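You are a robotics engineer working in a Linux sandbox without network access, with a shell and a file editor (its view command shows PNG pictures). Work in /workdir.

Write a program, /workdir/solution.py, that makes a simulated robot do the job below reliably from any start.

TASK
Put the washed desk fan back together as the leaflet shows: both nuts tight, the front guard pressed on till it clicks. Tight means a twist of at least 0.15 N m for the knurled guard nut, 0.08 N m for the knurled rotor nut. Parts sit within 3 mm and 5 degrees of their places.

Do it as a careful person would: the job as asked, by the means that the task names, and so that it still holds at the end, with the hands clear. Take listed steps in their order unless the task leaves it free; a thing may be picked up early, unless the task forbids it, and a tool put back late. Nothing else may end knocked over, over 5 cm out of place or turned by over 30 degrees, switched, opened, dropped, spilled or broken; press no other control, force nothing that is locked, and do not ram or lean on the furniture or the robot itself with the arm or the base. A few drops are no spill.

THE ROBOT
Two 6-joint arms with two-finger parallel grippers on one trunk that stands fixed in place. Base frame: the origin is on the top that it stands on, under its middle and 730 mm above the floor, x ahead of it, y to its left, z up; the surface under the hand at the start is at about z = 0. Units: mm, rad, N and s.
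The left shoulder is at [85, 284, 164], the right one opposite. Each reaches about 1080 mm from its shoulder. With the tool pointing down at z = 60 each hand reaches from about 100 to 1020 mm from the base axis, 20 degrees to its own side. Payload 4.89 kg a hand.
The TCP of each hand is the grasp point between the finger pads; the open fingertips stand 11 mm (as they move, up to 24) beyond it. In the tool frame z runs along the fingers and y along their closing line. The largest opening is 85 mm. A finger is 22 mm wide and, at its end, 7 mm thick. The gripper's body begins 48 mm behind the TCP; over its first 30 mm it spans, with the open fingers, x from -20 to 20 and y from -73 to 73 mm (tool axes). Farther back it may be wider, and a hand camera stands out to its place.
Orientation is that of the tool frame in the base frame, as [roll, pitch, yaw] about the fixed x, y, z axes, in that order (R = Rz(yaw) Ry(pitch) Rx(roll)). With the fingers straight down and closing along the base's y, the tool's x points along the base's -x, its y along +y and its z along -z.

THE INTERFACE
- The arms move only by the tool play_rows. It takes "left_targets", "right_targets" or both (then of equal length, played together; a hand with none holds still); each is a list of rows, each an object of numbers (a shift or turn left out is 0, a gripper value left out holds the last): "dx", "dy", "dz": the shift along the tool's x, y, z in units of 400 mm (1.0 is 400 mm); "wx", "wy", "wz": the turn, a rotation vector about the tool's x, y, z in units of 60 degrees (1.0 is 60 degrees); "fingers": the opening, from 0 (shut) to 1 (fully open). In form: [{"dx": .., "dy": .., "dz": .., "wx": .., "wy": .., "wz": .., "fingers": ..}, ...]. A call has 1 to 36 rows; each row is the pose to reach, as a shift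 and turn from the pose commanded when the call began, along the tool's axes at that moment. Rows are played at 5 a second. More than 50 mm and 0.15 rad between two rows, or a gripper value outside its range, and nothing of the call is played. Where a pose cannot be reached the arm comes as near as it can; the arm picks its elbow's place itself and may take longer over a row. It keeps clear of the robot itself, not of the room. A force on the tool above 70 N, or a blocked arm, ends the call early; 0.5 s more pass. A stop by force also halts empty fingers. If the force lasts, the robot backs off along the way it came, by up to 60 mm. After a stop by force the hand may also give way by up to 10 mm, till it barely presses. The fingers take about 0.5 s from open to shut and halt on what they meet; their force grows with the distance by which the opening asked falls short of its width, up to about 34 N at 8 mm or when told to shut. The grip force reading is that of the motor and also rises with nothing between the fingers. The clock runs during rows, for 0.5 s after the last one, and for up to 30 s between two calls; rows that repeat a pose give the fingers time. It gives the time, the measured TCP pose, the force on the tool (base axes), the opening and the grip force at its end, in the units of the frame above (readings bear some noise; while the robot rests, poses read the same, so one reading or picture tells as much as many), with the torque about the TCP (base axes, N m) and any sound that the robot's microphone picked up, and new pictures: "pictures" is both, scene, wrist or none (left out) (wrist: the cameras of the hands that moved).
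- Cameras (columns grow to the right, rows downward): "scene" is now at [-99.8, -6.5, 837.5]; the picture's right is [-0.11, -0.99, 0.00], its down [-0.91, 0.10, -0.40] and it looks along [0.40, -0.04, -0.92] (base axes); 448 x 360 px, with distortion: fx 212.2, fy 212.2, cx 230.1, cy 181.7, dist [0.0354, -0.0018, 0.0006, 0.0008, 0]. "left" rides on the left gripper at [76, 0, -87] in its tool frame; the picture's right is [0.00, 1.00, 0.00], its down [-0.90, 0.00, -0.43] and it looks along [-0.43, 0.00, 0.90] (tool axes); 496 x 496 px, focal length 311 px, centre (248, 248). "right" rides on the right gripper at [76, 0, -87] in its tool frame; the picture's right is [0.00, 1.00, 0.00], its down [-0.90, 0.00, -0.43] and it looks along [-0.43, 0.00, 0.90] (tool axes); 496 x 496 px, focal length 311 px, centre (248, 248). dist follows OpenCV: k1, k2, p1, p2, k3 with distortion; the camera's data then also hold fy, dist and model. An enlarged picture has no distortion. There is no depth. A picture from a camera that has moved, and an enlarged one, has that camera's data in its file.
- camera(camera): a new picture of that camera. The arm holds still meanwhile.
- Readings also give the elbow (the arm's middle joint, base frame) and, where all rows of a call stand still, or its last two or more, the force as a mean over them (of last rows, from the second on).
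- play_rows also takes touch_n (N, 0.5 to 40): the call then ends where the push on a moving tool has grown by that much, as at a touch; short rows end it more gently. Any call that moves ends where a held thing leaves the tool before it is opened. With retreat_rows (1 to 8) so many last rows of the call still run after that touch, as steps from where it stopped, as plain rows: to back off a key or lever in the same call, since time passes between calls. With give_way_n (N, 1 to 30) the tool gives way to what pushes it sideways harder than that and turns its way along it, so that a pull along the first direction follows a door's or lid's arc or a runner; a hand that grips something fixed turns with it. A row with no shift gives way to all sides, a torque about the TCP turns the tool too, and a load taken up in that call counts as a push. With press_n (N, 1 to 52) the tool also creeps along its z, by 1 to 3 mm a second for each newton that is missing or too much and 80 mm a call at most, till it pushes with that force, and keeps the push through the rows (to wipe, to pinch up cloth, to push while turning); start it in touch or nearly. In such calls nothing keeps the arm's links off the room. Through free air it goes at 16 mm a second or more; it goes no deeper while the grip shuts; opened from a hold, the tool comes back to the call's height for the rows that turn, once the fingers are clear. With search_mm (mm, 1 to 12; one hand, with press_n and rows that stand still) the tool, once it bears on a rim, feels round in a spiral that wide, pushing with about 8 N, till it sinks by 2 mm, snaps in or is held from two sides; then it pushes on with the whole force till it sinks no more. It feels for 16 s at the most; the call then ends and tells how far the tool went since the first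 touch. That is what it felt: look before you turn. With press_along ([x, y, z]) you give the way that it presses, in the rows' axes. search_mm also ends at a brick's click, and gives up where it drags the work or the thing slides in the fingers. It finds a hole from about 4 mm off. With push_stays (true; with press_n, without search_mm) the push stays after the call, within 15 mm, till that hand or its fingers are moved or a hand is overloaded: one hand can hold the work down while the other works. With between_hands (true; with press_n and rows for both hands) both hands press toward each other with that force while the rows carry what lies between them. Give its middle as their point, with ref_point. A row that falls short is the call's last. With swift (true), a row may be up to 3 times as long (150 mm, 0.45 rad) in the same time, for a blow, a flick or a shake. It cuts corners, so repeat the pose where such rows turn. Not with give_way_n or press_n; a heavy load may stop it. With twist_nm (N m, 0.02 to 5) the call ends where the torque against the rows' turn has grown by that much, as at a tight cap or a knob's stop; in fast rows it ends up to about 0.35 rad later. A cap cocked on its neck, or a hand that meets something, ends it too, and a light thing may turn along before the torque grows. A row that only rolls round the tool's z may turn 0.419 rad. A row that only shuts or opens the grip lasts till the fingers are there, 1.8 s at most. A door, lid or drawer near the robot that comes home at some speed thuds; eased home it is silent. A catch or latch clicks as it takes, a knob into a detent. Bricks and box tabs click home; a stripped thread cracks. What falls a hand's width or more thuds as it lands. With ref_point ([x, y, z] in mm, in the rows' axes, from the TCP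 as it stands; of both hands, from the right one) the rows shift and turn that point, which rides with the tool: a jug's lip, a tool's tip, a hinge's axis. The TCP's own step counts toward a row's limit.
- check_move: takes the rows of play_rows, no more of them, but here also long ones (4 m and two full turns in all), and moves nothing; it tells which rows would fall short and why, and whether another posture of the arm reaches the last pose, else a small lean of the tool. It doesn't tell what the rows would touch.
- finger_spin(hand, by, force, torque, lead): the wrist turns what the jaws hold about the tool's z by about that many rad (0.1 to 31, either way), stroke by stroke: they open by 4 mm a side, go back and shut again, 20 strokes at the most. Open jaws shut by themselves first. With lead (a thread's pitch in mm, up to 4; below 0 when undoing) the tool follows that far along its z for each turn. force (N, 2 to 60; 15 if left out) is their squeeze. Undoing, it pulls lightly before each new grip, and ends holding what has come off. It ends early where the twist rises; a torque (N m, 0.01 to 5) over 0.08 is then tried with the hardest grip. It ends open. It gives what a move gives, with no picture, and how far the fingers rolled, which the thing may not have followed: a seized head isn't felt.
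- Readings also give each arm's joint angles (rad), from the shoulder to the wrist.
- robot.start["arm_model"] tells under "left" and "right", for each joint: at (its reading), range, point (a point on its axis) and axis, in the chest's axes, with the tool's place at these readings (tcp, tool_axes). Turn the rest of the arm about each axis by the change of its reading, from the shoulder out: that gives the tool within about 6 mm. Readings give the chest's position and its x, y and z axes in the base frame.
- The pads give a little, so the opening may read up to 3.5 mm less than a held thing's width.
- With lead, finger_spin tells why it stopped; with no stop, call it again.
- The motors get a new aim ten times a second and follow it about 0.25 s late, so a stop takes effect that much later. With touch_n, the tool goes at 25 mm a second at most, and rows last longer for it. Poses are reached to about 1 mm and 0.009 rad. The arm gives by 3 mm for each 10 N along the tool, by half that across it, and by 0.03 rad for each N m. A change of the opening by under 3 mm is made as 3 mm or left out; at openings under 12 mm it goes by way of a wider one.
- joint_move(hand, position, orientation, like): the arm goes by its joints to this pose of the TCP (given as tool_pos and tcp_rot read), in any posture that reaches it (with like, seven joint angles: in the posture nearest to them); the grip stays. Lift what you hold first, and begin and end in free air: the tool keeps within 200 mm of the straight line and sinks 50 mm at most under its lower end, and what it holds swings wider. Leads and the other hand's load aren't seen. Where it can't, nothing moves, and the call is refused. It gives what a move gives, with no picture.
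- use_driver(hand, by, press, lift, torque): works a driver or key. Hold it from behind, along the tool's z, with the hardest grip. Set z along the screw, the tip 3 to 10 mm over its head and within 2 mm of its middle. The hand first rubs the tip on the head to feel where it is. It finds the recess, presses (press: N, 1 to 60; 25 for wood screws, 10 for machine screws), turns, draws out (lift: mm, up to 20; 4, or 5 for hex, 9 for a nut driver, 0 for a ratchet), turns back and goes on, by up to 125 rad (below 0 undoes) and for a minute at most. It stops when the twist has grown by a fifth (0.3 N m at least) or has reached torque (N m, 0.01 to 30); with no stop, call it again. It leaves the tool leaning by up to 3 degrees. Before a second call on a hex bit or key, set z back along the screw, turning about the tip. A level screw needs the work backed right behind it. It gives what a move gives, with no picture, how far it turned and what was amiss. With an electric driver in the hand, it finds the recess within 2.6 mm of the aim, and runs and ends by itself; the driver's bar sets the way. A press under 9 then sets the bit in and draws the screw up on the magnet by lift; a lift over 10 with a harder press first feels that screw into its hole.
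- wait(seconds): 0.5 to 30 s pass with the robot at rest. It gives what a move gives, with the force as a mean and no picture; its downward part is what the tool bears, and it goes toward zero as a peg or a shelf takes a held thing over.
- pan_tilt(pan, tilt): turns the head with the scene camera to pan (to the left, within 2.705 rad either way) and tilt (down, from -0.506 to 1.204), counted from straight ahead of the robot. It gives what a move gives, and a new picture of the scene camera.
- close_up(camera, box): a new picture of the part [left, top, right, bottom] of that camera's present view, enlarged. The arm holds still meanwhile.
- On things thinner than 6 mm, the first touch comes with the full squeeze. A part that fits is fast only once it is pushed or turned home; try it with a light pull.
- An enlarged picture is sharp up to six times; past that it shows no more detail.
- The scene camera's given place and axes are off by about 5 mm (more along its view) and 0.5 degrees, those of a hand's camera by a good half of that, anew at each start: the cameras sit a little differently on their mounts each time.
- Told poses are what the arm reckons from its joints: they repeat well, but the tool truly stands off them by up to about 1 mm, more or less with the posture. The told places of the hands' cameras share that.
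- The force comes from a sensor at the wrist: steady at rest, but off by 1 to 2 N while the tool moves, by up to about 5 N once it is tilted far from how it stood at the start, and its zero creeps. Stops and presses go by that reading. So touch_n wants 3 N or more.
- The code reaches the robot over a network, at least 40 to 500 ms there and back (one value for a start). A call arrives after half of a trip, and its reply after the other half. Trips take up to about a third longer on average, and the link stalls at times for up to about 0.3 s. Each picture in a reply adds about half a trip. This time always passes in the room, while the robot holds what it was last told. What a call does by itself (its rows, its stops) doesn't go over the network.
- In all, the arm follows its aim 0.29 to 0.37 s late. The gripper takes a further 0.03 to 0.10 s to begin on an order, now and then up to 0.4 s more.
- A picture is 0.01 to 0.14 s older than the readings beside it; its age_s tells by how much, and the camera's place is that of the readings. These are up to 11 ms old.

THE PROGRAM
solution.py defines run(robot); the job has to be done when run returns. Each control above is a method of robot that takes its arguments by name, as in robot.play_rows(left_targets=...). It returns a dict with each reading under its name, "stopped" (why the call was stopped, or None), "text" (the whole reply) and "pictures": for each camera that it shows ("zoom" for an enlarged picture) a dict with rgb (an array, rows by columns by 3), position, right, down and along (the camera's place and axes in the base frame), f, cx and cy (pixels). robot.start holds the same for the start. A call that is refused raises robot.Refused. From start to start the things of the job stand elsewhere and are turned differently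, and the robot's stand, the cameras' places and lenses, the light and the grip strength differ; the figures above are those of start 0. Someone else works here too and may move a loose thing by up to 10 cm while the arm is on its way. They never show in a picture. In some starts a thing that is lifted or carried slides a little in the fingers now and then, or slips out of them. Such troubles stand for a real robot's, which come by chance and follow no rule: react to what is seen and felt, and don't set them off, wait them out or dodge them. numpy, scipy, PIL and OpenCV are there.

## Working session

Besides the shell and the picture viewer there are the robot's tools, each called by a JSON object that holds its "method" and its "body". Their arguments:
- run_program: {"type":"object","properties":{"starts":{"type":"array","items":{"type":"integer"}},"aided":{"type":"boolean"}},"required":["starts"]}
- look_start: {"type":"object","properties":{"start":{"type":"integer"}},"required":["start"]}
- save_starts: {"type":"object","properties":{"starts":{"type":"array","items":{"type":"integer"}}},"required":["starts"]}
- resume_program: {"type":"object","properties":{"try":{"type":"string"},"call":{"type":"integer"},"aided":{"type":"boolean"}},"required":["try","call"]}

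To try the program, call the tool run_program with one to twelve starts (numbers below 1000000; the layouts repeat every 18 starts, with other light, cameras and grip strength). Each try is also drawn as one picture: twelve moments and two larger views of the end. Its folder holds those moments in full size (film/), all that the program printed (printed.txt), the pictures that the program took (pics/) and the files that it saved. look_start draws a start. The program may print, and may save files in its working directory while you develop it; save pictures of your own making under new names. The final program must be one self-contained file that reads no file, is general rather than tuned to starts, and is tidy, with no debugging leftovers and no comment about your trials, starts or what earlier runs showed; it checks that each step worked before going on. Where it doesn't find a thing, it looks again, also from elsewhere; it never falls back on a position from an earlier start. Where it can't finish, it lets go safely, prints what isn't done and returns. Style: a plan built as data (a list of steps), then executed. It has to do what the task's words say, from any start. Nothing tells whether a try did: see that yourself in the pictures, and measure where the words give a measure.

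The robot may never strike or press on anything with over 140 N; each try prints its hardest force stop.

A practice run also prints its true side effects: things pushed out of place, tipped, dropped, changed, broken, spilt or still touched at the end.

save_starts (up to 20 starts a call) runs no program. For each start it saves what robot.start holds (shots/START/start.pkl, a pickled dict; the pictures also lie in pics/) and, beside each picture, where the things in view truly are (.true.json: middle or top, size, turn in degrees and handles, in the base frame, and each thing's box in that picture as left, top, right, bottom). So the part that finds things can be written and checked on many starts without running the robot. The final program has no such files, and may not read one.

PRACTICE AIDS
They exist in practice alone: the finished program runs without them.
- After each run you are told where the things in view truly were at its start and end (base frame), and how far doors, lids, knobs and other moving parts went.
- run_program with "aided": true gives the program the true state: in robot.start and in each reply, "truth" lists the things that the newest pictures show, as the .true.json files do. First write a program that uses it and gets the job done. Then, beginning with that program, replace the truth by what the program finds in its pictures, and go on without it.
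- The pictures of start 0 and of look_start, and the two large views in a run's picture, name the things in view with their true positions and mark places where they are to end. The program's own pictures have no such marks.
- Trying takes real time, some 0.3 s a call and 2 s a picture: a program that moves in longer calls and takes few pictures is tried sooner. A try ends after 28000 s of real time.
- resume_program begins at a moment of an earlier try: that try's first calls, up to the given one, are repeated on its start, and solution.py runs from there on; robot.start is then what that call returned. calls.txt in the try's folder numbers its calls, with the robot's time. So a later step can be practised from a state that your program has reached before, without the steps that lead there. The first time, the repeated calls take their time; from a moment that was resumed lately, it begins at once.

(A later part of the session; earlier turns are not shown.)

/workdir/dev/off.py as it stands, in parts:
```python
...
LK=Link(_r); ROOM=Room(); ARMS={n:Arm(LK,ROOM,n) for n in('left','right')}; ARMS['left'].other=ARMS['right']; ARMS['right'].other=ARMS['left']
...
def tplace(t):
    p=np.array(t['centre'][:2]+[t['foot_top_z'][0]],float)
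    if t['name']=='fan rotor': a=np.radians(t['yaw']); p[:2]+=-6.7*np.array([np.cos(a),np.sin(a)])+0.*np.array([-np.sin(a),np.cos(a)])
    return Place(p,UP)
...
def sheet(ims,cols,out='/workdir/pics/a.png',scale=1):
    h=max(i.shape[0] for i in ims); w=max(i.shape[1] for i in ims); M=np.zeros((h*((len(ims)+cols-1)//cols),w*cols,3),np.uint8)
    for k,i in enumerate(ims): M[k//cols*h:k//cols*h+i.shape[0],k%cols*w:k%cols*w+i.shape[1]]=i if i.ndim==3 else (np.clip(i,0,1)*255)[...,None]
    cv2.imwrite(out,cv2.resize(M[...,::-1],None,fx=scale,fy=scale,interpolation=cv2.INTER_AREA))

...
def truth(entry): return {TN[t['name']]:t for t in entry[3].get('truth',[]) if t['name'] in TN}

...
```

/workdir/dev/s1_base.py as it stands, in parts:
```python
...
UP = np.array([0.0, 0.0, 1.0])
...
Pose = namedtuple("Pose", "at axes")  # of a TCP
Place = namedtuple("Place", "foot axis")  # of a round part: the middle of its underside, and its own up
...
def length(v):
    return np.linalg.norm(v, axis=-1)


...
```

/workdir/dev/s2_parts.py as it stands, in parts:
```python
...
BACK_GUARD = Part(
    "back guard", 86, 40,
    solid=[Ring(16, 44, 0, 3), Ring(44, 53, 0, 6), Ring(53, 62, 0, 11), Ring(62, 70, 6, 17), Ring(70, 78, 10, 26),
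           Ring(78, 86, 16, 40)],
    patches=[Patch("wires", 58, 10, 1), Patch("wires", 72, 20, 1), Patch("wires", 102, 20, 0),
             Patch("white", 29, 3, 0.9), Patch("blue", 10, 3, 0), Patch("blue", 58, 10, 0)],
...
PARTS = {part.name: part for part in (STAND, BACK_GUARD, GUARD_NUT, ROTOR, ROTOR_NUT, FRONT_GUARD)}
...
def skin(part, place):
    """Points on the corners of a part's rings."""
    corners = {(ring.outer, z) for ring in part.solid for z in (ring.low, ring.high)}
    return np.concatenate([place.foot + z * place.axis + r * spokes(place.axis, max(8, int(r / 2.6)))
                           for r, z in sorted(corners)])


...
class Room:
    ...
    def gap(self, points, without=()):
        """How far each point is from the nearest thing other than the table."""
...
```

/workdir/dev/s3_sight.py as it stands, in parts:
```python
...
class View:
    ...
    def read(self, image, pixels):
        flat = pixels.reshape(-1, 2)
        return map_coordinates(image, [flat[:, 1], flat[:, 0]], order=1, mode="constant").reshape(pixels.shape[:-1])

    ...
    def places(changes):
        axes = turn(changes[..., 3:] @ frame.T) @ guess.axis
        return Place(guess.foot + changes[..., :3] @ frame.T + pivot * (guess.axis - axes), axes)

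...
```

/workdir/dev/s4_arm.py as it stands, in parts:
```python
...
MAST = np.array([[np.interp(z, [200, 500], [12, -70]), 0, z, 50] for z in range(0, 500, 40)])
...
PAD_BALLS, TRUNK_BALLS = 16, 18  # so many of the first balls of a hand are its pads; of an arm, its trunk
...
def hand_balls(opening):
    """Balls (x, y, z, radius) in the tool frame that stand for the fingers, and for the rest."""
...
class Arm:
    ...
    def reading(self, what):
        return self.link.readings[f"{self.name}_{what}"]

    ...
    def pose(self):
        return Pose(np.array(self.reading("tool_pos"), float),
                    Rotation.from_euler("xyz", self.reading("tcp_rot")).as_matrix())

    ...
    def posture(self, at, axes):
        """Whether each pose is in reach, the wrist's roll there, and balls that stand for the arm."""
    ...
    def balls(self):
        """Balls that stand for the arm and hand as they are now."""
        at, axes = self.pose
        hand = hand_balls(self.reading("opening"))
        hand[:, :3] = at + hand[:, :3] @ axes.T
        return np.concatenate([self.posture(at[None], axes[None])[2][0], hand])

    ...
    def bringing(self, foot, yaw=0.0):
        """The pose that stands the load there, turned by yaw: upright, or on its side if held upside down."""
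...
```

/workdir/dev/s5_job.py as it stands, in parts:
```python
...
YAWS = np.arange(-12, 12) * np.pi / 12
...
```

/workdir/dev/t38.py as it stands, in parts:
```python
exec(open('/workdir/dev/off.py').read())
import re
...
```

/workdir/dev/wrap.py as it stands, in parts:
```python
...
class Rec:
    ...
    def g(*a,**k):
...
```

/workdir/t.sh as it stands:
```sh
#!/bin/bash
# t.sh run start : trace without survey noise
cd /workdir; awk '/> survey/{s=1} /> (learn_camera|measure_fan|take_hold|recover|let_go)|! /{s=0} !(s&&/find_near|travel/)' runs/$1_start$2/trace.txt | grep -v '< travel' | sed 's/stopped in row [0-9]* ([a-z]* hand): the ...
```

```bash
cd /workdir; echo 56; ./t.sh 031 56 150 | awk '/attempt rotor nut/{c++} c>=1&&c<=2' | head -70; echo 58; ./t.sh 031 58 190 | head -60
```

```text
56
[266 t475] > attempt rotor nut
[266 t475]  > survey rotor nut
[278 t482]  > measure_fan left rotor nut
[287 t499]   < find_near stand [320.   66.6   0. ] 0.0deg s0.74 d0.51 T[319.  66.   0.] tilt 0 yaw -90.0 
[287 t499]  > take_hold left rotor nut
[291 t506]   < find_near rotor nut [370.9 434.    0. ] 0.0deg s0.93 d0.10 T[370. 433.   0.] tilt 0 yaw -60.0 
[293 t508]   < find_near rotor nut [370.6 434.3   0. ] 0.0deg s0.92 d0.11 T[370. 433.   0.] tilt 0 yaw -60.0 
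[297 t512]   < find_near rotor nut [370.7 433.7  35.8] 0.3deg s0.89 d0.12 T[370. 433.  35.] tilt 0 yaw -60.0 
[297 t512]  < measure_load in hand [ 0.   0.1 28. ] [-0.1  0.1] open 30.8 
[297 t512]  > put_on left rotor nut
[297 t512]   > carry left [320.   66.6 161. ] 187
[299 t517]     HEARD thud
[299 t517]     stop stopped in row 18 (left hand): the held thing left the tool; the comma [371.4 157.8 214.4] [0.0, -1.0, 0.0] yaw 179.9
[299 t517]    ! travel the rotor nut left the fingers
[299 t517]   ! carry the rotor nut left the fingers
[299 t517]  ! put_on the rotor nut left the fingers
[299 t517] ! attempt the rotor nut left the fingers
[299 t517] > let_go 
[305 t523] > attempt rotor nut
[305 t523]  > survey rotor nut
[331 t532]  > measure_fan left rotor nut
[340 t547]   < find_near stand [320.   66.7   0. ] 0.0deg s0.74 d0.52 T[319.  66.   0.] tilt 0 yaw -90.0 
[340 t547]  > take_hold left rotor nut
[344 t554]   < find_near rotor nut [371.9 239.1  -0. ] 0.0deg s0.47 d0.16 T[368. 244.  -6.] tilt 90 yaw -175.0 
[347 t555]   < find_near rotor nut [371.5 240.   -0. ] 0.0deg s0.45 d0.18 T[368. 244.  -6.] tilt 90 yaw -175.0 
[349 t558]   < find_near rotor nut [372.3 236.   -0. ] 0.0deg s0.59 d0.15 T[368. 244.  -6.] tilt 90 yaw -175.0 
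[353 t561]   < find_near rotor nut [371.6 238.4  -0. ] 0.0deg s0.40 d0.19 T[368. 244.  -6.] tilt 90 yaw -175.0 
[356 t562]   < find_near rotor nut [372.2 239.9  -0. ] 0.0deg s0.44 d0.17 T[368. 244.  -6.] tilt 90 yaw -175.0 
[359 t564]   < find_near rotor nut [371.7 240.1  -0. ] 0.0deg s0.50 d0.19 T[368. 244.  -6.] tilt 90 yaw -175.0 
[361 t567]   < find_near rotor nut [372.2 236.4  -0. ] 0.0deg s0.61 d0.14 T[368. 244.  -6.] tilt 90 yaw -175.0 
[365 t570]   < find_near rotor nut [371.6 238.6  -0. ] 0.0deg s0.40 d0.19 T[368. 244.  -6.] tilt 90 yaw -175.0 
[365 t570]  ! take_hold the fingers do not get round the rotor nut
[365 t570] ! attempt the fingers do not get round the rotor nut
[365 t570] > let_go 
58
[0 t0] > attempt back guard
[0 t0]  > survey back guard
[8 t7]   < find_surroundings [421.  204.7  -0. ] wall 528.0 
[21 t7]  > learn_camera right
[42 t40]  < learn_camera [209.1 -50.8   0. ] mount [-2.1  2.2  1.4  9.6  1.2 -6.2] T[209. -51.   0.] tilt 0 yaw 174.0 
[44 t45]  > learn_camera left
[65 t68]  < learn_camera [208.5 -50.3   0. ] mount [ 2.   0.2  1.1  0.2  1.5 -0.4] T[209. -51.   0.] tilt 0 yaw 174.0 
[65 t68]  > take_hold left back guard
[71 t74]   < find_near back guard [194.3 150.5   0. ] 0.0deg s0.92 d0.28 T[195. 150.   0.] tilt 0 yaw -75.0 
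[75 t76]   < find_near back guard [194.5 150.2   0. ] 0.0deg s0.92 d0.26 T[195. 150.   0.] tilt 0 yaw -75.0 
[78 t80]   < find_near back guard [194.3 150.2   0. ] 0.0deg s0.93 d0.28 T[195. 150.   0.] tilt 0 yaw -75.0 
[83 t85]   < find_near back guard [192.3 147.9  34.8] 0.4deg s0.87 d0.26 T[193. 148.  35.] tilt 0 yaw -72.0 
[83 t85]  < measure_load in hand [ 3.1 83.5 51. ] [ 0.4 -0. ] open 3.2 
[83 t85]  > put_on left back guard
[83 t85]   > carry left [208.5 -50.3 105. ] 187
[83 t85]    ! travel the left arm has no clear way
[83 t85]   ! carry the left arm has no clear way
[83 t85]  ! put_on the left arm has no clear way
[83 t85] ! attempt the left arm has no clear way
[83 t85] > let_go 
[83 t85]  > put_down left
[83 t85]   > carry left [194.3 150.2   0. ] 35
[87 t118]    < find_near back guard [194.6 149.9  34.6] 0.3deg s0.89 d0.30 T[195. 150.  33.] tilt 1 yaw -87.0 
[87 t118]   < measure_load in hand [ 3. 83. 51.] [ 0.3 -0. ] open 3.2 
[89 t123]   > release left back guard [194.4 150.2   0. ] 0.0deg
[93 t128]  ! travel the left arm has no clear way
[93 t128]  > back_out left
[94 t133]  ! travel the left arm has no clear way
[94 t133]  > back_out left
[97 t135] > attempt back guard
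[97 t135]  > survey back guard
[98 t137]   ! travel the left arm has no clear way
[102 t137]   < find_near stand [209.2 -50.6   0. ] 0.0deg s0.72 d0.30 T[209. -51.   0.] tilt 0 yaw 174.0 
[106 t137]   < find_near back guard [194.6 150.4  -0. ] 0.0deg s0.90 d0.21 T[195. 150.   0.] tilt 0 yaw -87.0 
[107 t137]   < find_near guard nut [ 3. 89. -0.] 0.0deg s0.26 d0.44 T[250. 327.   0.] tilt 0 yaw -81.0 
[108 t137]   < find_near guard nut [158.5 206.6   0. ] 0.0deg s0.45 d0.41 T[250. 327.   0.] tilt 0 yaw -81.0 
[109 t137]   < find_near guard nut [ 109.4 -369.5    0. ] 0.0deg s0.22 d0.63 T[250. 327.   0.] tilt 0 yaw -81.0 
[110 t137]   < find_near rotor [ 220.1 -455.4   -0. ] 0.0deg s0.74 d0.38 T[ 218.9 -455.6    0. ] tilt 0 yaw -41.0 
[111 t137]   < find_near rotor nut [345.2 270.1  -0. ] 0.0deg s0.44 d0.34 T[361. 295.   0.] tilt 0 yaw -147.0 
[113 t137]   < find_near front guard [ 261.1 -247.     0. ] 0.0deg s0.91 d0.12 T[ 260. -247.    0.] tilt 0 yaw -87.0 
[113 t137]  > measure_fan left back guard
[122 t156]   < find_near stand [208.3 -50.3  -0. ] 0.0deg s0.72 d0.29 T[209. -51.   0.] tilt 0 yaw 174.0 
[122 t156]  > take_hold left back guard
[128 t168]   < find_near back guard [194.2 150.3   0. ] 0.0deg s0.92 d0.27 T[195. 150.   0.] tilt 0 yaw -87.0 
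[131 t172]   < find_near back guard [194.3 150.3   0. ] 0.0deg s0.90 d0.25 T[195. 150.   0.] tilt 0 yaw -87.0 
[135 t175]   < find_near back guard [197.2 152.7  33.8] 0.6deg s0.86 d0.30 T[197. 152.  34.] tilt 0 yaw -90.0 
[135 t175]  < measure_load in hand [-2.8 83.7 51.7] [ 0.4 -0.2] open 3.2 
[135 t175]  > put_on left back guard
[135 t175]   > carry left [208.3 -50.3 105. ] 187
[135 t175]    ! travel the left arm has no clear way
[135 t175]   ! carry the left arm has no clear way
[135 t175]  ! put_on the left arm has no clear way
[135 t175] ! attempt the left arm has no clear way
[135 t175] > let_go 
[135 t175]  > put_down left
[135 t175]   > carry left [194.3 150.3   0. ] 35
[139 t208]    < find_near back guard [194.5 149.2  34.6] 0.4deg s0.88 d0.30 T[195. 149.  34.] tilt 1 yaw -90.0 
[139 t208]   < measure_load in hand [-2.  83.5 51.7] [ 0.4 -0.2] open 3.2 
[141 t213]   > release left back guard [194.2 149.9   0. ] 0.0deg
[145 t219]  ! travel the left arm has no clear way
```

```bash
cd /workdir; echo 60;  head -40 runs/031_start60/trace.txt | cut -c1-150;  ./t.sh 031 60 190 | awk '/attempt guard nut/{c++} c>=1&&c<=1' | head -50; echo 64; head -30 runs/031_start64/trace.txt | cut -c1-150
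```

```text
60
[0 t0] > attempt back guard
[0 t0]  > survey back guard
[2 t3]   < travel left [370. 330. 440.] lean 14 yaw -0 
[4 t5]   < travel right [ 370. -350.  440.] lean 18 yaw -0 
[8 t7]   < find_surroundings [399.1 175.6  -0. ] wall 526.0 
[12 t7]   < find_near stand [232.9 -27.   -0. ] 0.0deg s0.62 d0.21 T[233. -25.   0.] tilt 0 yaw -87.0 
[16 t7]   < find_near back guard [266.5 152.5  -0. ] 0.0deg s0.44 d0.27 T[265. 150.   0.] tilt 0 yaw -90.0 
[20 t7]   < find_near back guard [266.5 152.5  -0. ] 0.0deg s0.44 d0.27 T[265. 150.   0.] tilt 0 yaw -90.0 
[24 t7]   < find_near back guard [266.5 152.5  -0. ] 0.0deg s0.44 d0.27 T[265. 150.   0.] tilt 0 yaw -90.0 
[25 t7]   < find_near guard nut [223.5 308.8  -0. ] 0.0deg s0.68 d0.20 T[221. 308.   0.] tilt 0 yaw 63.0 
[26 t7]   < find_near rotor [ 375.9 -514.5    0. ] 0.0deg s0.81 d0.35 T[ 374.9 -510.7    0. ] tilt 0 yaw 89.0 
[27 t7]   < find_near rotor nut [301.2 351.3   0. ] 0.0deg s0.95 d0.09 T[300. 351.   0.] tilt 0 yaw -90.0 
[29 t7]   < find_near front guard [ 292.  -282.1    0. ] 0.0deg s0.89 d0.09 T[ 292. -280.    0.] tilt 0 yaw -91.0 
[29 t7]   ! travel the left arm has no clear way
[29 t7]   ! travel the right arm has no clear way
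[35 t7]   < find_near stand [232.9 -27.   -0. ] 0.0deg s0.63 d0.21 T[233. -25.   0.] tilt 0 yaw -87.0 
[39 t7]   < find_near back guard [266.5 152.5  -0. ] 0.0deg s0.44 d0.27 T[265. 150.   0.] tilt 0 yaw -90.0 
[43 t7]   < find_near back guard [266.5 152.5  -0. ] 0.0deg s0.43 d0.27 T[265. 150.   0.] tilt 0 yaw -90.0 
[47 t7]   < find_near back guard [266.5 152.5  -0. ] 0.0deg s0.44 d0.27 T[265. 150.   0.] tilt 0 yaw -90.0 
[48 t7]   < find_near guard nut [223.5 308.8  -0. ] 0.0deg s0.68 d0.20 T[221. 308.   0.] tilt 0 yaw 63.0 
[49 t7]   < find_near rotor [ 375.9 -514.5    0. ] 0.0deg s0.82 d0.34 T[ 374.9 -510.7    0. ] tilt 0 yaw 89.0 
[50 t7]   < find_near rotor nut [301.2 351.3   0. ] 0.0deg s0.95 d0.09 T[300. 351.   0.] tilt 0 yaw -90.0 
[52 t7]   < find_near front guard [ 292.  -282.1    0. ] 0.0deg s0.88 d0.09 T[ 292. -280.    0.] tilt 0 yaw -91.0 
[52 t7]   ! travel the left arm has no clear way
[54 t34]   < travel right [ 330. -240.  440.] lean 13 yaw -0 
[60 t34]   < find_near stand [233.3 -27.3  -0. ] 0.0deg s0.62 d0.22 T[233. -25.   0.] tilt 0 yaw -87.0 
[64 t34]   < find_near back guard [266.5 152.4  -0. ] 0.0deg s0.43 d0.33 T[265. 150.   0.] tilt 0 yaw -90.0 
[68 t34]   < find_near back guard [266.5 152.5  -0. ] 0.0deg s0.43 d0.33 T[265. 150.   0.] tilt 0 yaw -90.0 
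[72 t34]   < find_near back guard [266.5 152.4  -0. ] 0.0deg s0.43 d0.33 T[265. 150.   0.] tilt 0 yaw -90.0 
[74 t34]   < find_near guard nut [223.4 308.7  -0. ] 0.0deg s0.52 d0.37 T[221. 308.   0.] tilt 0 yaw 63.0 
[75 t34]   < find_near rotor [ 376.1 -514.8    0. ] 0.0deg s0.86 d0.26 T[ 374.9 -510.7    0. ] tilt 0 yaw 89.0 
[76 t34]   < find_near rotor nut [301.2 351.3  -0. ] 0.0deg s0.95 d0.08 T[300. 351.   0.] tilt 0 yaw -90.0 
[78 t34]   < find_near front guard [ 292.6 -282.8    0. ] 0.0deg s0.95 d0.09 T[ 292. -280.    0.] tilt 0 yaw -91.0 
[78 t34]  ! survey the back guard is not found
[78 t34] ! attempt the back guard is not found
[78 t34] > let_go 
[80 t47]  < travel left [370. 330. 440.] lean 14 yaw -0 
[82 t49]  < travel right [ 370. -350.  440.] lean 18 yaw -0 
[82 t49] > attempt back guard
[82 t49]  > survey back guard
[190 t172] > attempt guard nut
[190 t172]  > survey guard nut
[204 t180]  > measure_fan left guard nut
[214 t200]   < find_near stand [232.7 -24.5  -0. ] 0.0deg s0.74 d0.49 T[233. -25.   0.] tilt 0 yaw -87.0 
[214 t200]  > take_hold left guard nut
[218 t213]   < find_near guard nut [220.6 308.1   0. ] 0.0deg s0.74 d0.18 T[221. 308.   0.] tilt 0 yaw 63.0 
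[220 t216]   < find_near guard nut [220.2 308.1   0. ] 0.0deg s0.75 d0.28 T[221. 308.   0.] tilt 0 yaw 63.0 
[223 t220]   < find_near guard nut [230.7 306.1  33.7] 0.2deg s0.83 d0.21 T[231. 306.  33.] tilt 0 yaw 62.0 
[223 t220]  < measure_load in hand [ 3.1 -0.1 26.6] [-16.8  -0.1] open 46.8 
[223 t220]  > put_down left
[223 t220]   > carry left [300. 260.   0.] 35
[226 t222]    < find_near guard nut [300.1 259.6  34.9] 0.2deg s0.82 d0.26 T[300. 259.  34.] tilt 0 yaw 47.0 
[226 t222]   < measure_load in hand [ 3.2 -0.4 26.6] [-16.8  -0.1] open 46.8 
[228 t226]   stop TOUCH [303.6 257.3  26.3] [-0.3, 0.1, -0.1] yaw -30.1
[228 t226]   > release left guard nut [299.7 260.2   0. ] 0.0deg
[230 t229]  > take_hold left guard nut
[233 t234]   < find_near guard nut [299.8 260.1   0. ] 0.0deg s0.63 d0.20 T[300. 260.   0.] tilt 0 yaw 47.0 
[235 t237]   < find_near guard nut [299.8 260.4   0. ] 0.0deg s0.67 d0.19 T[300. 260.   0.] tilt 0 yaw 47.0 
[238 t241]   < find_near guard nut [299.2 260.7  35.1] 0.3deg s0.84 d0.12 T[300. 260.  35.] tilt 0 yaw 47.0 
[238 t241]  < measure_load in hand [-0.4  0.4 23.8] [0.  0.2] open 48.0 
[238 t241]  > put_on left guard nut
[238 t241]   > carry left [232.7 -24.5 115. ] 187
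[238 t241]    ! travel the left arm has no clear way
[238 t241]   ! carry the left arm has no clear way
[238 t241]  ! put_on the left arm has no clear way
[238 t241] ! attempt the left arm has no clear way
[238 t241] > let_go 
[238 t241]  > put_down left
[238 t241]   > carry left [299.8 260.4   0. ] 35
[241 t272]    < find_near guard nut [300.2 260.7  35. ] 0.3deg s0.83 d0.12 T[301. 260.  35.] tilt 0 yaw 47.0 
[241 t272]   < measure_load in hand [ 0.1  0.5 23.8] [0.  0.2] open 48.0 
[243 t277]   stop TOUCH [300.2 259.6  24. ] [-0.7, -0.6, -0.4] yaw -135.1
[243 t277]   > release left guard nut [299.7 260.    0. ] 0.0deg
64
[0 t0] > attempt back guard
[0 t0]  > survey back guard
[2 t2]   < travel left [370. 330. 440.] lean 14 yaw -0 
[4 t4]   < travel right [ 370. -350.  440.] lean 18 yaw -0 
[8 t6]   < find_surroundings [419.  228.6   0. ] wall 576.0 
[12 t6]   < find_near stand [200.3  12.7   0. ] 0.0deg s0.55 d0.40 T[208.   6.   0.] tilt 0 yaw -20.0 
[16 t6]   < find_near back guard [292.1 210.6  -0. ] 0.0deg s0.42 d0.25 T[288. 207.   0.] tilt 0 yaw -88.0 
[20 t6]   < find_near back guard [292.2 210.7  -0. ] 0.0deg s0.41 d0.25 T[288. 207.   0.] tilt 0 yaw -88.0 
[22 t6]   < find_near back guard [ 171.9 -625.6    0. ] 0.0deg s0.07 d0.65 T[288. 207.   0.] tilt 0 yaw -88.0 
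[23 t6]   < find_near guard nut [102.8 307.3  -0. ] 0.0deg s0.70 d0.22 T[ 97. 305.   0.] tilt 0 yaw -62.0 
[24 t6]   < find_near rotor [ 365.9 -404.1    0. ] 0.0deg s0.84 d0.28 T[ 371.7 -407.4    0. ] tilt 0 yaw -79.0 
[25 t6]   < find_near rotor nut [334.7 355.2   0. ] 0.0deg s0.96 d0.08 T[332. 353.   0.] tilt 0 yaw 40.0 
[27 t6]   < find_near front guard [ 176.5 -198.8    0. ] 0.0deg s0.76 d0.13 T[ 184. -204.    0.] tilt 0 yaw -94.0 
[27 t6]   ! travel the left arm has no clear way
[27 t6]   ! travel the right arm has no clear way
[33 t6]   < find_near stand [200.3  12.7   0. ] 0.0deg s0.55 d0.40 T[208.   6.   0.] tilt 0 yaw -20.0 
[37 t6]   < find_near back guard [292.1 210.7  -0. ] 0.0deg s0.41 d0.25 T[288. 207.   0.] tilt 0 yaw -88.0 
[41 t6]   < find_near back guard [292.1 210.6  -0. ] 0.0deg s0.41 d0.25 T[288. 207.   0.] tilt 0 yaw -88.0 
[43 t6]   < find_near back guard [ 172.4 -626.7    0. ] 0.0deg s0.05 d0.68 T[288. 207.   0.] tilt 0 yaw -88.0 
[44 t6]   < find_near guard nut [102.8 307.2  -0. ] 0.0deg s0.70 d0.23 T[ 97. 305.   0.] tilt 0 yaw -62.0 
[45 t6]   < find_near rotor [ 365.9 -404.1    0. ] 0.0deg s0.83 d0.28 T[ 371.7 -407.4    0. ] tilt 0 yaw -79.0 
[46 t6]   < find_near rotor nut [334.7 355.2   0. ] 0.0deg s0.96 d0.08 T[332. 353.   0.] tilt 0 yaw 40.0 
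[48 t6]   < find_near front guard [ 176.5 -198.8    0. ] 0.0deg s0.76 d0.13 T[ 184. -204.    0.] tilt 0 yaw -94.0 
[50 t28]   < travel left [330. 400. 440.] lean 6 yaw -0 
[52 t30]   < travel right [ 330. -240.  440.] lean 13 yaw -0 
[56 t30]   < find_near stand [200.8  11.1   0. ] 0.0deg s0.70 d0.28 T[208.   6.   0.] tilt 0 yaw -20.0 
[60 t30]   < find_near back guard [292.6 211.1  -0. ] 0.0deg s0.41 d0.30 T[288. 207.   0.] tilt 0 yaw -88.0 
[64 t30]   < find_near back guard [281.3 213.9   0. ] 0.0deg s0.40 d0.35 T[288. 207.   0.] tilt 0 yaw -88.0 
[66 t30]   < find_near back guard [ 187.9 -215.3   -0. ] 0.0deg s0.21 d0.64 T[288. 207.   0.] tilt 0 yaw -88.0 
[67 t30]   < find_near guard nut [ 636.3 -522.1    0. ] 0.0deg s0.46 d0.46 T[ 97. 305.   0.] tilt 0 yaw -62.0 
```

```bash
cd /workdir; echo 63; ./t.sh 031 63 150 | awk '/attempt rotor nut/{c++} c>=1' | head -120
```

```text
63
[277 t576] > attempt rotor nut
[277 t576]  > survey rotor nut
[288 t583]  > measure_fan left rotor nut
[297 t604]   < find_near stand [357.4  14.7   0. ] 0.0deg s0.83 d0.49 T[357.  15.   0.] tilt 0 yaw -103.0 
[297 t604]  > take_hold left rotor nut
[302 t614]   < find_near rotor nut [382.9 398.4   0. ] 0.0deg s0.93 d0.10 T[383. 398.   0.] tilt 0 yaw 125.0 
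[304 t618]   < find_near rotor nut [383.  398.2   0. ] 0.0deg s0.92 d0.12 T[383. 398.   0.] tilt 0 yaw 125.0 
[308 t623]   < find_near rotor nut [382.9 397.8  36. ] 0.4deg s0.89 d0.12 T[383. 398.  35.] tilt 0 yaw 124.0 
[308 t623]  < measure_load in hand [ 0.5  0.1 28. ] [-0.2 -0.1] open 31.1 
[308 t623]  > put_on left rotor nut
[308 t623]   > carry left [357.4  14.7 161. ] 187
[310 t627]     stop stopped in row 10 (left hand): the held thing left the tool; the comma [422.4 202.7  64.2] [-0.7, 0.5, 0.6] yaw -167.6
[310 t627]    ! travel the rotor nut left the fingers
[310 t627]   ! carry the rotor nut left the fingers
[310 t627]  ! put_on the rotor nut left the fingers
[310 t627] ! attempt the rotor nut left the fingers
[310 t627] > let_go 
[316 t635] > attempt rotor nut
[316 t635]  > survey rotor nut
[342 t649]  > measure_fan left rotor nut
[352 t671]   < find_near stand [357.3  14.9   0. ] 0.0deg s0.82 d0.48 T[357.  15.   0.] tilt 0 yaw -103.0 
[352 t671]  > take_hold left rotor nut
[357 t680]   < find_near rotor nut [441.8 203.7   0. ] 0.0deg s0.44 d0.19 T[440. 206.   0.] tilt 180 yaw -53.0 
[360 t683]   < find_near rotor nut [441.8 203.7   0. ] 0.0deg s0.44 d0.16 T[440. 206.   0.] tilt 180 yaw -53.0 
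[362 t686]   < find_near rotor nut [442.7 203.3   0. ] 0.0deg s0.45 d0.18 T[440. 206.   0.] tilt 180 yaw -53.0 
[365 t691]   < find_near rotor nut [441.1 205.5  38.6] 7.8deg s0.86 d0.21 T[440. 206.  35.] tilt 179 yaw -53.0 
[365 t691]  < measure_load in hand [ 1.6  0.5 24.6] [ 7.8 -0.2] open 31.7 
[365 t691]  > put_on left rotor nut
[365 t691]   > carry left [357.3  14.9 161. ] 187
[368 t696]    < find_near rotor nut [357.4  14.9 187.1] 0.2deg s0.88 d0.09 T[357.  14. 180.] tilt 172 yaw -83.0 
[368 t696]   < measure_load in hand [ 2.   0.1 24.6] [ 7.8 -0.2] open 31.7 
[371 t700]    < find_near rotor nut [357.4  15.8 172. ] 1.6deg s0.95 d0.09 T[357.  15. 165.] tilt 172 yaw -83.0 
[371 t700]   < measure_load in hand [ 1.9  0.3 24.6] [ 7.8 -0.2] open 31.7 
[375 t706]   stop TOUCH [357.2   9.8 193.1] [-0.2, -0.8, 2.9] yaw 90.0
[376 t706]    < find_near rotor nut [357.2  15.5 170. ] 1.5deg s0.97 d0.09 T[357.  15. 163.] tilt 172 yaw -83.0 
[376 t706]   < measure_load in hand [ 2.7  0.1 23.6] [ 5.9 -0.4] open 31.7 
[376 t706]   > press left
[379 t712]   stop TOUCH [357.3   9.8 193.1] [-0.6, -0.9, 2.6] yaw 90.0
[380 t712]    < find_near rotor nut [357.3  15.6 170. ] 1.5deg s0.97 d0.09 T[357.  15. 163.] tilt 172 yaw -83.0 
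[380 t712]   < measure_load in hand [ 2.7  0.1 23.6] [ 5.9 -0.4] open 31.7 
[380 t712]   > press left
[383 t732]   stop TOUCH [355.3   8.2 193. ] [-0.1, -0.6, 2.6] yaw 89.5
[384 t732]    < find_near rotor nut [355.6  14.3 169.8] 1.7deg s0.94 d0.09 T[355.  13. 163.] tilt 172 yaw -83.0 
[384 t732]   < measure_load in hand [ 3.   0.3 23.6] [ 5.9 -0.4] open 31.7 
[386 t734]    < find_near rotor nut [355.4  14.6 172.3] 1.8deg s0.95 d0.09 T[355.  14. 165.] tilt 172 yaw -83.0 
[386 t734]   < measure_load in hand [ 2.5  0.3 23.6] [ 5.9 -0.4] open 31.7 
[390 t741]   stop TOUCH [357.4   9.6 193.2] [-0.6, -0.2, 2.2] yaw 89.5
[391 t741]    < find_near rotor nut [357.5  14.3 169.5] 0.3deg s0.95 d0.09 T[357.  14. 163.] tilt 174 yaw -83.0 
[391 t741]   < measure_load in hand [ 2.5  0.1 23.6] [ 5.9 -0.4] open 31.7 
[391 t741]   > press left
[394 t746]   stop TOUCH [357.1  10.2 193.2] [-0.3, -0.7, 2.3] yaw 89.5
[395 t746]    < find_near rotor nut [357.1  15.2 169.7] 0.3deg s0.96 d0.09 T[357.  15. 163.] tilt 174 yaw -83.0 
[395 t746]   < measure_load in hand [ 2.6  0.1 23.6] [ 5.9 -0.4] open 31.7 
[395 t746]   > press left
[398 t767]   stop TOUCH [358.    9.6 193. ] [0.0, -0.3, 1.8] yaw 89.5
[399 t767]    < find_near rotor nut [357.9  14.4 169.4] 0.1deg s0.95 d0.09 T[358.  14. 163.] tilt 174 yaw -83.0 
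[399 t767]   < measure_load in hand [ 2.5  0.1 23.6] [ 5.9 -0.4] open 31.7 
[401 t769]    < find_near rotor nut [358.   14.5 172.5] 0.0deg s0.96 d0.09 T[358.  14. 166.] tilt 174 yaw -83.0 
[401 t769]   < measure_load in hand [ 2.7  0.2 23.6] [ 5.9 -0.4] open 31.7 
[405 t776]   stop TOUCH [357.3   9.2 192.9] [0.2, -1.1, 3.2] yaw 89.5
[406 t776]    < find_near rotor nut [357.4  13.7 169.3] 0.5deg s0.96 d0.09 T[357.  14. 163.] tilt 174 yaw -83.0 
[406 t776]   < measure_load in hand [ 2.4  0.2 23.6] [ 5.9 -0.4] open 31.7 
[406 t776]   > press left
[409 t782]   stop TOUCH [357.6   9.5 193. ] [-0.3, -0.5, 2.3] yaw 89.5
[410 t782]    < find_near rotor nut [357.7  14.  169.4] 0.6deg s0.96 d0.09 T[357.  14. 163.] tilt 174 yaw -83.0 
[410 t782]   < measure_load in hand [ 2.4  0.2 23.6] [ 5.9 -0.4] open 31.7 
[410 t782]   > press left
[413 t802]   stop TOUCH [357.8   9.7 193. ] [-0.5, -0.1, 2.8] yaw 89.6
[414 t802]    < find_near rotor nut [357.6  14.  169.4] 0.6deg s0.95 d0.09 T[357.  14. 163.] tilt 175 yaw -82.0 
[414 t802]   < measure_load in hand [ 2.2 -0.  23.6] [ 5.9 -0.4] open 31.7 
[415 t804]  ! put_on the rotor nut does not go on
[415 t804] ! attempt the rotor nut does not go on
[415 t804] > let_go 
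[415 t804]  > put_down left
[415 t804]   > carry left [442.7 203.3   0. ] 35
[418 t809]    < find_near rotor nut [443.7 203.   35.8] 1.7deg s0.92 d0.12 T[443. 203.  30.] tilt 174 yaw -48.0 
[418 t809]   < measure_load in hand [ 2.1  0.4 23.6] [ 5.9 -0.4] open 31.1 
[420 t814]   stop TOUCH [445.3 200.1  28.6] [0.0, -0.3, 2.5] yaw 119.3
[420 t814]   > release left rotor nut [443.4 204.1   0. ] 0.0deg
[429 t828] > attempt rotor nut
[429 t828]  > survey rotor nut
[455 t841]  > measure_fan left rotor nut
[465 t863]   < find_near stand [357.7  15.7   0. ] 0.0deg s0.77 d0.49 T[357.  15.   0.] tilt 0 yaw -103.0 
[465 t863]  > take_hold left rotor nut
[469 t871]   < find_near rotor nut [444.5 203.3   0. ] 0.0deg s0.43 d0.19 T[443. 205.   0.] tilt 180 yaw -48.0 
[472 t873]   < find_near rotor nut [444.1 202.7   0. ] 0.0deg s0.43 d0.18 T[443. 205.   0.] tilt 180 yaw -48.0 
[474 t877]   < find_near rotor nut [443.9 201.8   0. ] 0.0deg s0.41 d0.18 T[443. 205.   0.] tilt 180 yaw -48.0 
[477 t880]   < find_near rotor nut [444.1 205.   39.8] 7.8deg s0.85 d0.12 T[444. 206.  35.] tilt 178 yaw -49.0 
[477 t880]  < measure_load in hand [ 2.   0.1 23.7] [ 7.8 -0. ] open 32.0 
[477 t880]  > put_on left rotor nut
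[477 t880]   > carry left [357.7  15.7 161. ] 187
[480 t886]    < find_near rotor nut [358.   16.1 187.5] 0.4deg s0.94 d0.09 T[358.  16. 180.] tilt 173 yaw -82.0 
[480 t886]   < measure_load in hand [ 2.4  0.2 23.7] [ 7.8 -0. ] open 32.0 
[483 t889]    < find_near rotor nut [357.9  15.7 171.2] 1.6deg s0.95 d0.09 T[357.  15. 164.] tilt 172 yaw -83.0 
[483 t889]   < measure_load in hand [ 2.2  0.3 23.7] [ 7.7 -0. ] open 32.0 
[487 t896]   stop TOUCH [356.2  10.6 192.6] [-0.2, -0.4, 2.5] yaw 75.4
[488 t896]    < find_near rotor nut [357.8  16.  169.8] 1.3deg s0.93 d0.09 T[358.  15. 163.] tilt 173 yaw -82.0 
[488 t896]   < measure_load in hand [ 2.2  0.1 23.7] [ 7.7 -0. ] open 31.7 
[488 t896]   > press left
[491 t902]   stop TOUCH [356.6  10.4 192.6] [0.2, 0.0, 2.7] yaw 75.4
[492 t902]    < find_near rotor nut [358.1  15.7 169.8] 1.2deg s0.96 d0.09 T[358.  15. 163.] tilt 173 yaw -83.0 
[492 t902]   < measure_load in hand [ 2.   0.1 23.7] [ 7.7 -0. ] open 31.7 
[492 t902]   > press left
[495 t922]   stop TOUCH [355.8   9.  192.2] [-0.8, -0.7, 2.6] yaw 74.8
[496 t922]    < find_near rotor nut [357.3  14.5 169.7] 0.6deg s0.96 d0.09 T[357.  14. 163.] tilt 173 yaw -83.0 
[496 t922]   < measure_load in hand [ 2.   0.  23.7] [ 7.7 -0. ] open 31.7 
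[498 t924]    < find_near rotor nut [357.3  14.6 173.5] 0.5deg s0.96 d0.08 T[357.  14. 167.] tilt 173 yaw -83.0 
[498 t924]   < measure_load in hand [ 2.2 -0.  23.7] [ 7.7 -0. ] open 31.7 
[502 t931]   stop TOUCH [356.6  10.  192.4] [-0.7, -0.5, 2.7] yaw 74.8
[503 t931]    < find_near rotor nut [358.   15.8 169.9] 0.5deg s0.97 d0.08 T[358.  15. 163.] tilt 173 yaw -84.0 
[503 t931]   < measure_load in hand [ 2.3 -0.1 23.7] [ 7.7 -0. ] open 31.7 
[503 t931]   > press left
[506 t936]   stop TOUCH [356.8  10.2 192.4] [-0.3, -0.4, 3.1] yaw 74.8
[507 t936]    < find_near rotor nut [358.2  15.9 169.9] 0.5deg s0.97 d0.08 T[358.  15. 163.] tilt 173 yaw -84.0 
[507 t936]   < measure_load in hand [ 2.2 -0.1 23.7] [ 7.7 -0. ] open 31.7 
[507 t936]   > press left
[510 t958]   stop TOUCH [356.   11.  191.7] [-0.3, -0.5, 2.4] yaw 75.0
[511 t958]    < find_near rotor nut [357.6  17.2 170.3] 1.7deg s0.96 d0.08 T[357.  17. 164.] tilt 176 yaw -84.0 
[511 t958]   < measure_load in hand [ 3.4  0.1 22.1] [ 9.5 -0.1] open 31.7 
[513 t960]    < find_near rotor nut [357.7  17.2 172.8] 1.7deg s0.96 d0.08 T[357.  17. 166.] tilt 176 yaw -84.0 
```

```bash
cd /workdir; cat > dev/t40.py <<'E'
exec(open('/workdir/dev/off.py').read())
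import sys
L=load('/workdir/runs/031_start58'); x=L[82]; LK.readings.update(x[3]); T={}
for e in L[:83]: T.update(truth(e))
for n,t in T.items():
    if n in PARTS and n!='back guard': ROOM.places[n]=tplace(t)
ROOM.leaflet=Pose(np.array([421,204.7,0]),np.eye(3)); ROOM.left_wall=528
arm=ARMS['left']; arm.held=BACK_GUARD; arm.in_hand=Place(np.array([3.1,83.5,51]),-UP)
print(arm.shoulder, arm.pose, arm.other.pose.at)
def parts(self,poses,without=()):
        at, axes = (np.array(column) for column in zip(*poses))
        reached, roll, arm = self.posture(at, axes)
        local = hand_balls(self.reading("opening")); hand_count = len(local)
        if self.held:
            load = skin(self.held, self.in_hand)
            local = np.concatenate([local, np.column_stack([load, np.ones(len(load))])])
        points, radii = at[:, None] + local[:, :3] @ np.swapaxes(axes, 1, 2), local[:, 3]
        trunk, limbs = arm[:, :TRUNK_BALLS], arm[:, TRUNK_BALLS:]
        gaps=[self.room.gap(points, without) - radii,self.room.gap(limbs[..., :3]) - limbs[..., 3],np.min(length(points[:, :, None] - trunk[:, None, :, :3]) - trunk[:, None, :, 3], axis=2) - radii]
        for foreign in (self.other.balls(),MAST):
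            gaps+=[np.min(length(points[:, :, None] - foreign[:, :3]) - foreign[:, 3], axis=2) - radii,np.min(length(limbs[:, :, None, :3] - foreign[:, :3]) - foreign[:, 3], axis=2) - limbs[..., 3]]
        return np.column_stack([reached,roll]+[g.min(axis=1) for g in gaps])
fan=np.array([208.5,-50.3,0])
print('reach roll hand-room limb-room trunk hand-other limb-other hand-mast limb-mast')
for z in (187,105):
  P=[arm.bringing(fan+z*UP,y) for y in YAWS]; print(z); print(np.column_stack([[p.at for p in P],parts(arm,P,['stand'] if z<150 else [])]).round(1)[::2])
E
python3 dev/t40.py
```

```text
[ 59.9 420.  164. ] Pose(at=array([253.7,  91.3,  85.8]), axes=array([[-0.7 , -0.71,  0.  ],
       [-0.71,  0.7 , -0.  ],
       [ 0.  , -0.  , -1.  ]])) [ 369.6 -349.4  440.6]
reach roll hand-room limb-room trunk hand-other limb-other hand-mast limb-mast
187
[[ 147.1    6.4  238.     1.     1.3   43.1  -19.4  312.1  104.8  195.    66.4   82.9]
 [ 127.   -31.9  238.     1.     0.7   43.1   10.7  307.2  104.8  151.8   43.6   56.7]
 [ 128.7  -75.2  238.     1.     0.1   43.1   51.4  313.1  105.   114.8   49.8   49.5]
 [ 151.8 -111.7  238.     1.    -0.4   43.    88.3  339.6   84.2   99.6   49.7   67.4]
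 [ 190.1 -131.8  238.     1.    -0.8   43.   111.9  329.3   85.8  114.6   66.4  101.9]
 [ 233.4 -130.1  238.     1.    -1.3   43.   118.1  316.3   71.7  149.2   66.   137.3]
 [ 269.9 -107.   238.     1.    -1.7   43.   107.5  308.8  104.7  161.3   65.9  163. ]
 [ 290.   -68.7  238.     1.    -2.2   43.    83.9  306.   105.1  187.5   66.1  176.2]
 [ 288.3  -25.4  238.     1.    -2.7   43.    53.   301.9  104.9  228.8   66.4  175.8]
 [ 265.2   11.1  238.     0.     3.1   43.    20.2  299.2  104.9  265.3   66.   163.7]
 [ 226.9   31.2  238.     1.     2.6   43.1   -9.   304.4  105.1  257.8   65.9  142.5]
 [ 183.6   29.5  238.     1.     1.9   43.1  -25.8  300.8  105.2  232.7   66.1  114.5]]
105
[[ 147.1    6.4  156.     1.     1.3   85.4   10.8  293.2  101.4  193.1   49.3   64.7]
 [ 127.   -31.9  156.     1.     0.7   85.    42.   293.2  101.3  150.5   22.3   37. ]
 [ 128.7  -75.2  156.     1.     0.1   85.2   82.   305.4  101.6  111.2   27.9   28.6]
 [ 151.8 -111.7  156.     1.    -0.4   84.8  116.7  337.    73.6   90.7   30.3   45.8]
 [ 190.1 -131.8  156.     1.    -0.8   85.   138.1  336.5   67.7  100.3   66.4   80.4]
 [ 233.4 -130.1  156.     1.    -1.3   84.7  142.7  327.2   65.7  134.3   66.   115.8]
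 [ 269.9 -107.   156.     1.    -1.7   85.1  131.4  318.5   89.7  170.8   65.8  141.7]
 [ 290.   -68.7  156.     1.    -2.2   84.8  107.9  308.5  101.7  198.8   66.1  154.8]
 [ 288.3  -25.4  156.     1.    -2.7   85.3   77.4  300.3  101.4  240.2   66.4  155. ]
 [ 265.2   11.1  156.     0.     3.1   85.    45.3  297.6  101.3  255.8   66.   144. ]
 [ 226.9   31.2  156.     1.     2.6   85.4   17.2  302.9  101.6  250.4   65.8  123.8]
 [ 183.6   29.5  156.     1.     1.9   85.1    2.2  281.3  101.7  228.5   66.1   96.2]]
```

View /workdir/runs/031_start58/film.png

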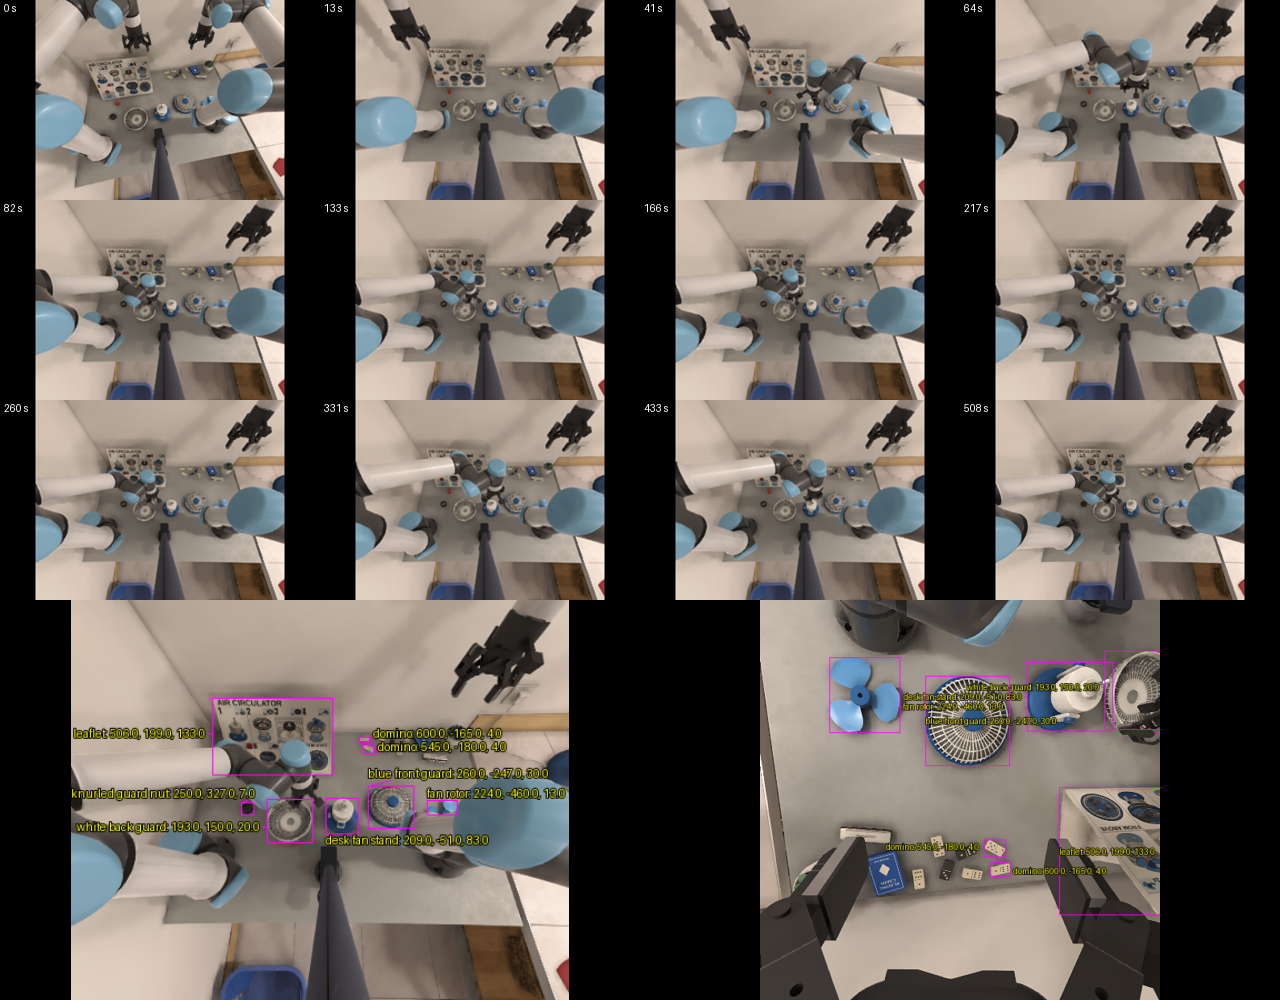

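```bash
cd /workdir; cat > dev/t41.py <<'E'
exec(open('/workdir/dev/off.py').read())
ims=[]
for d,ns in (('031_start56',[291,293,344,349,353]),('031_start63',[357,360,365,368,302])):
    L=load('/workdir/runs/'+d)
    for n in ns:
        x=L[n-1]; p=list(x[3]['pictures'].values())[0]; ims.append(cv2.resize(p['rgb'],(320,320)))
sheet(ims,5)
E
python3 dev/t41.py
```

```text
(no output)
```

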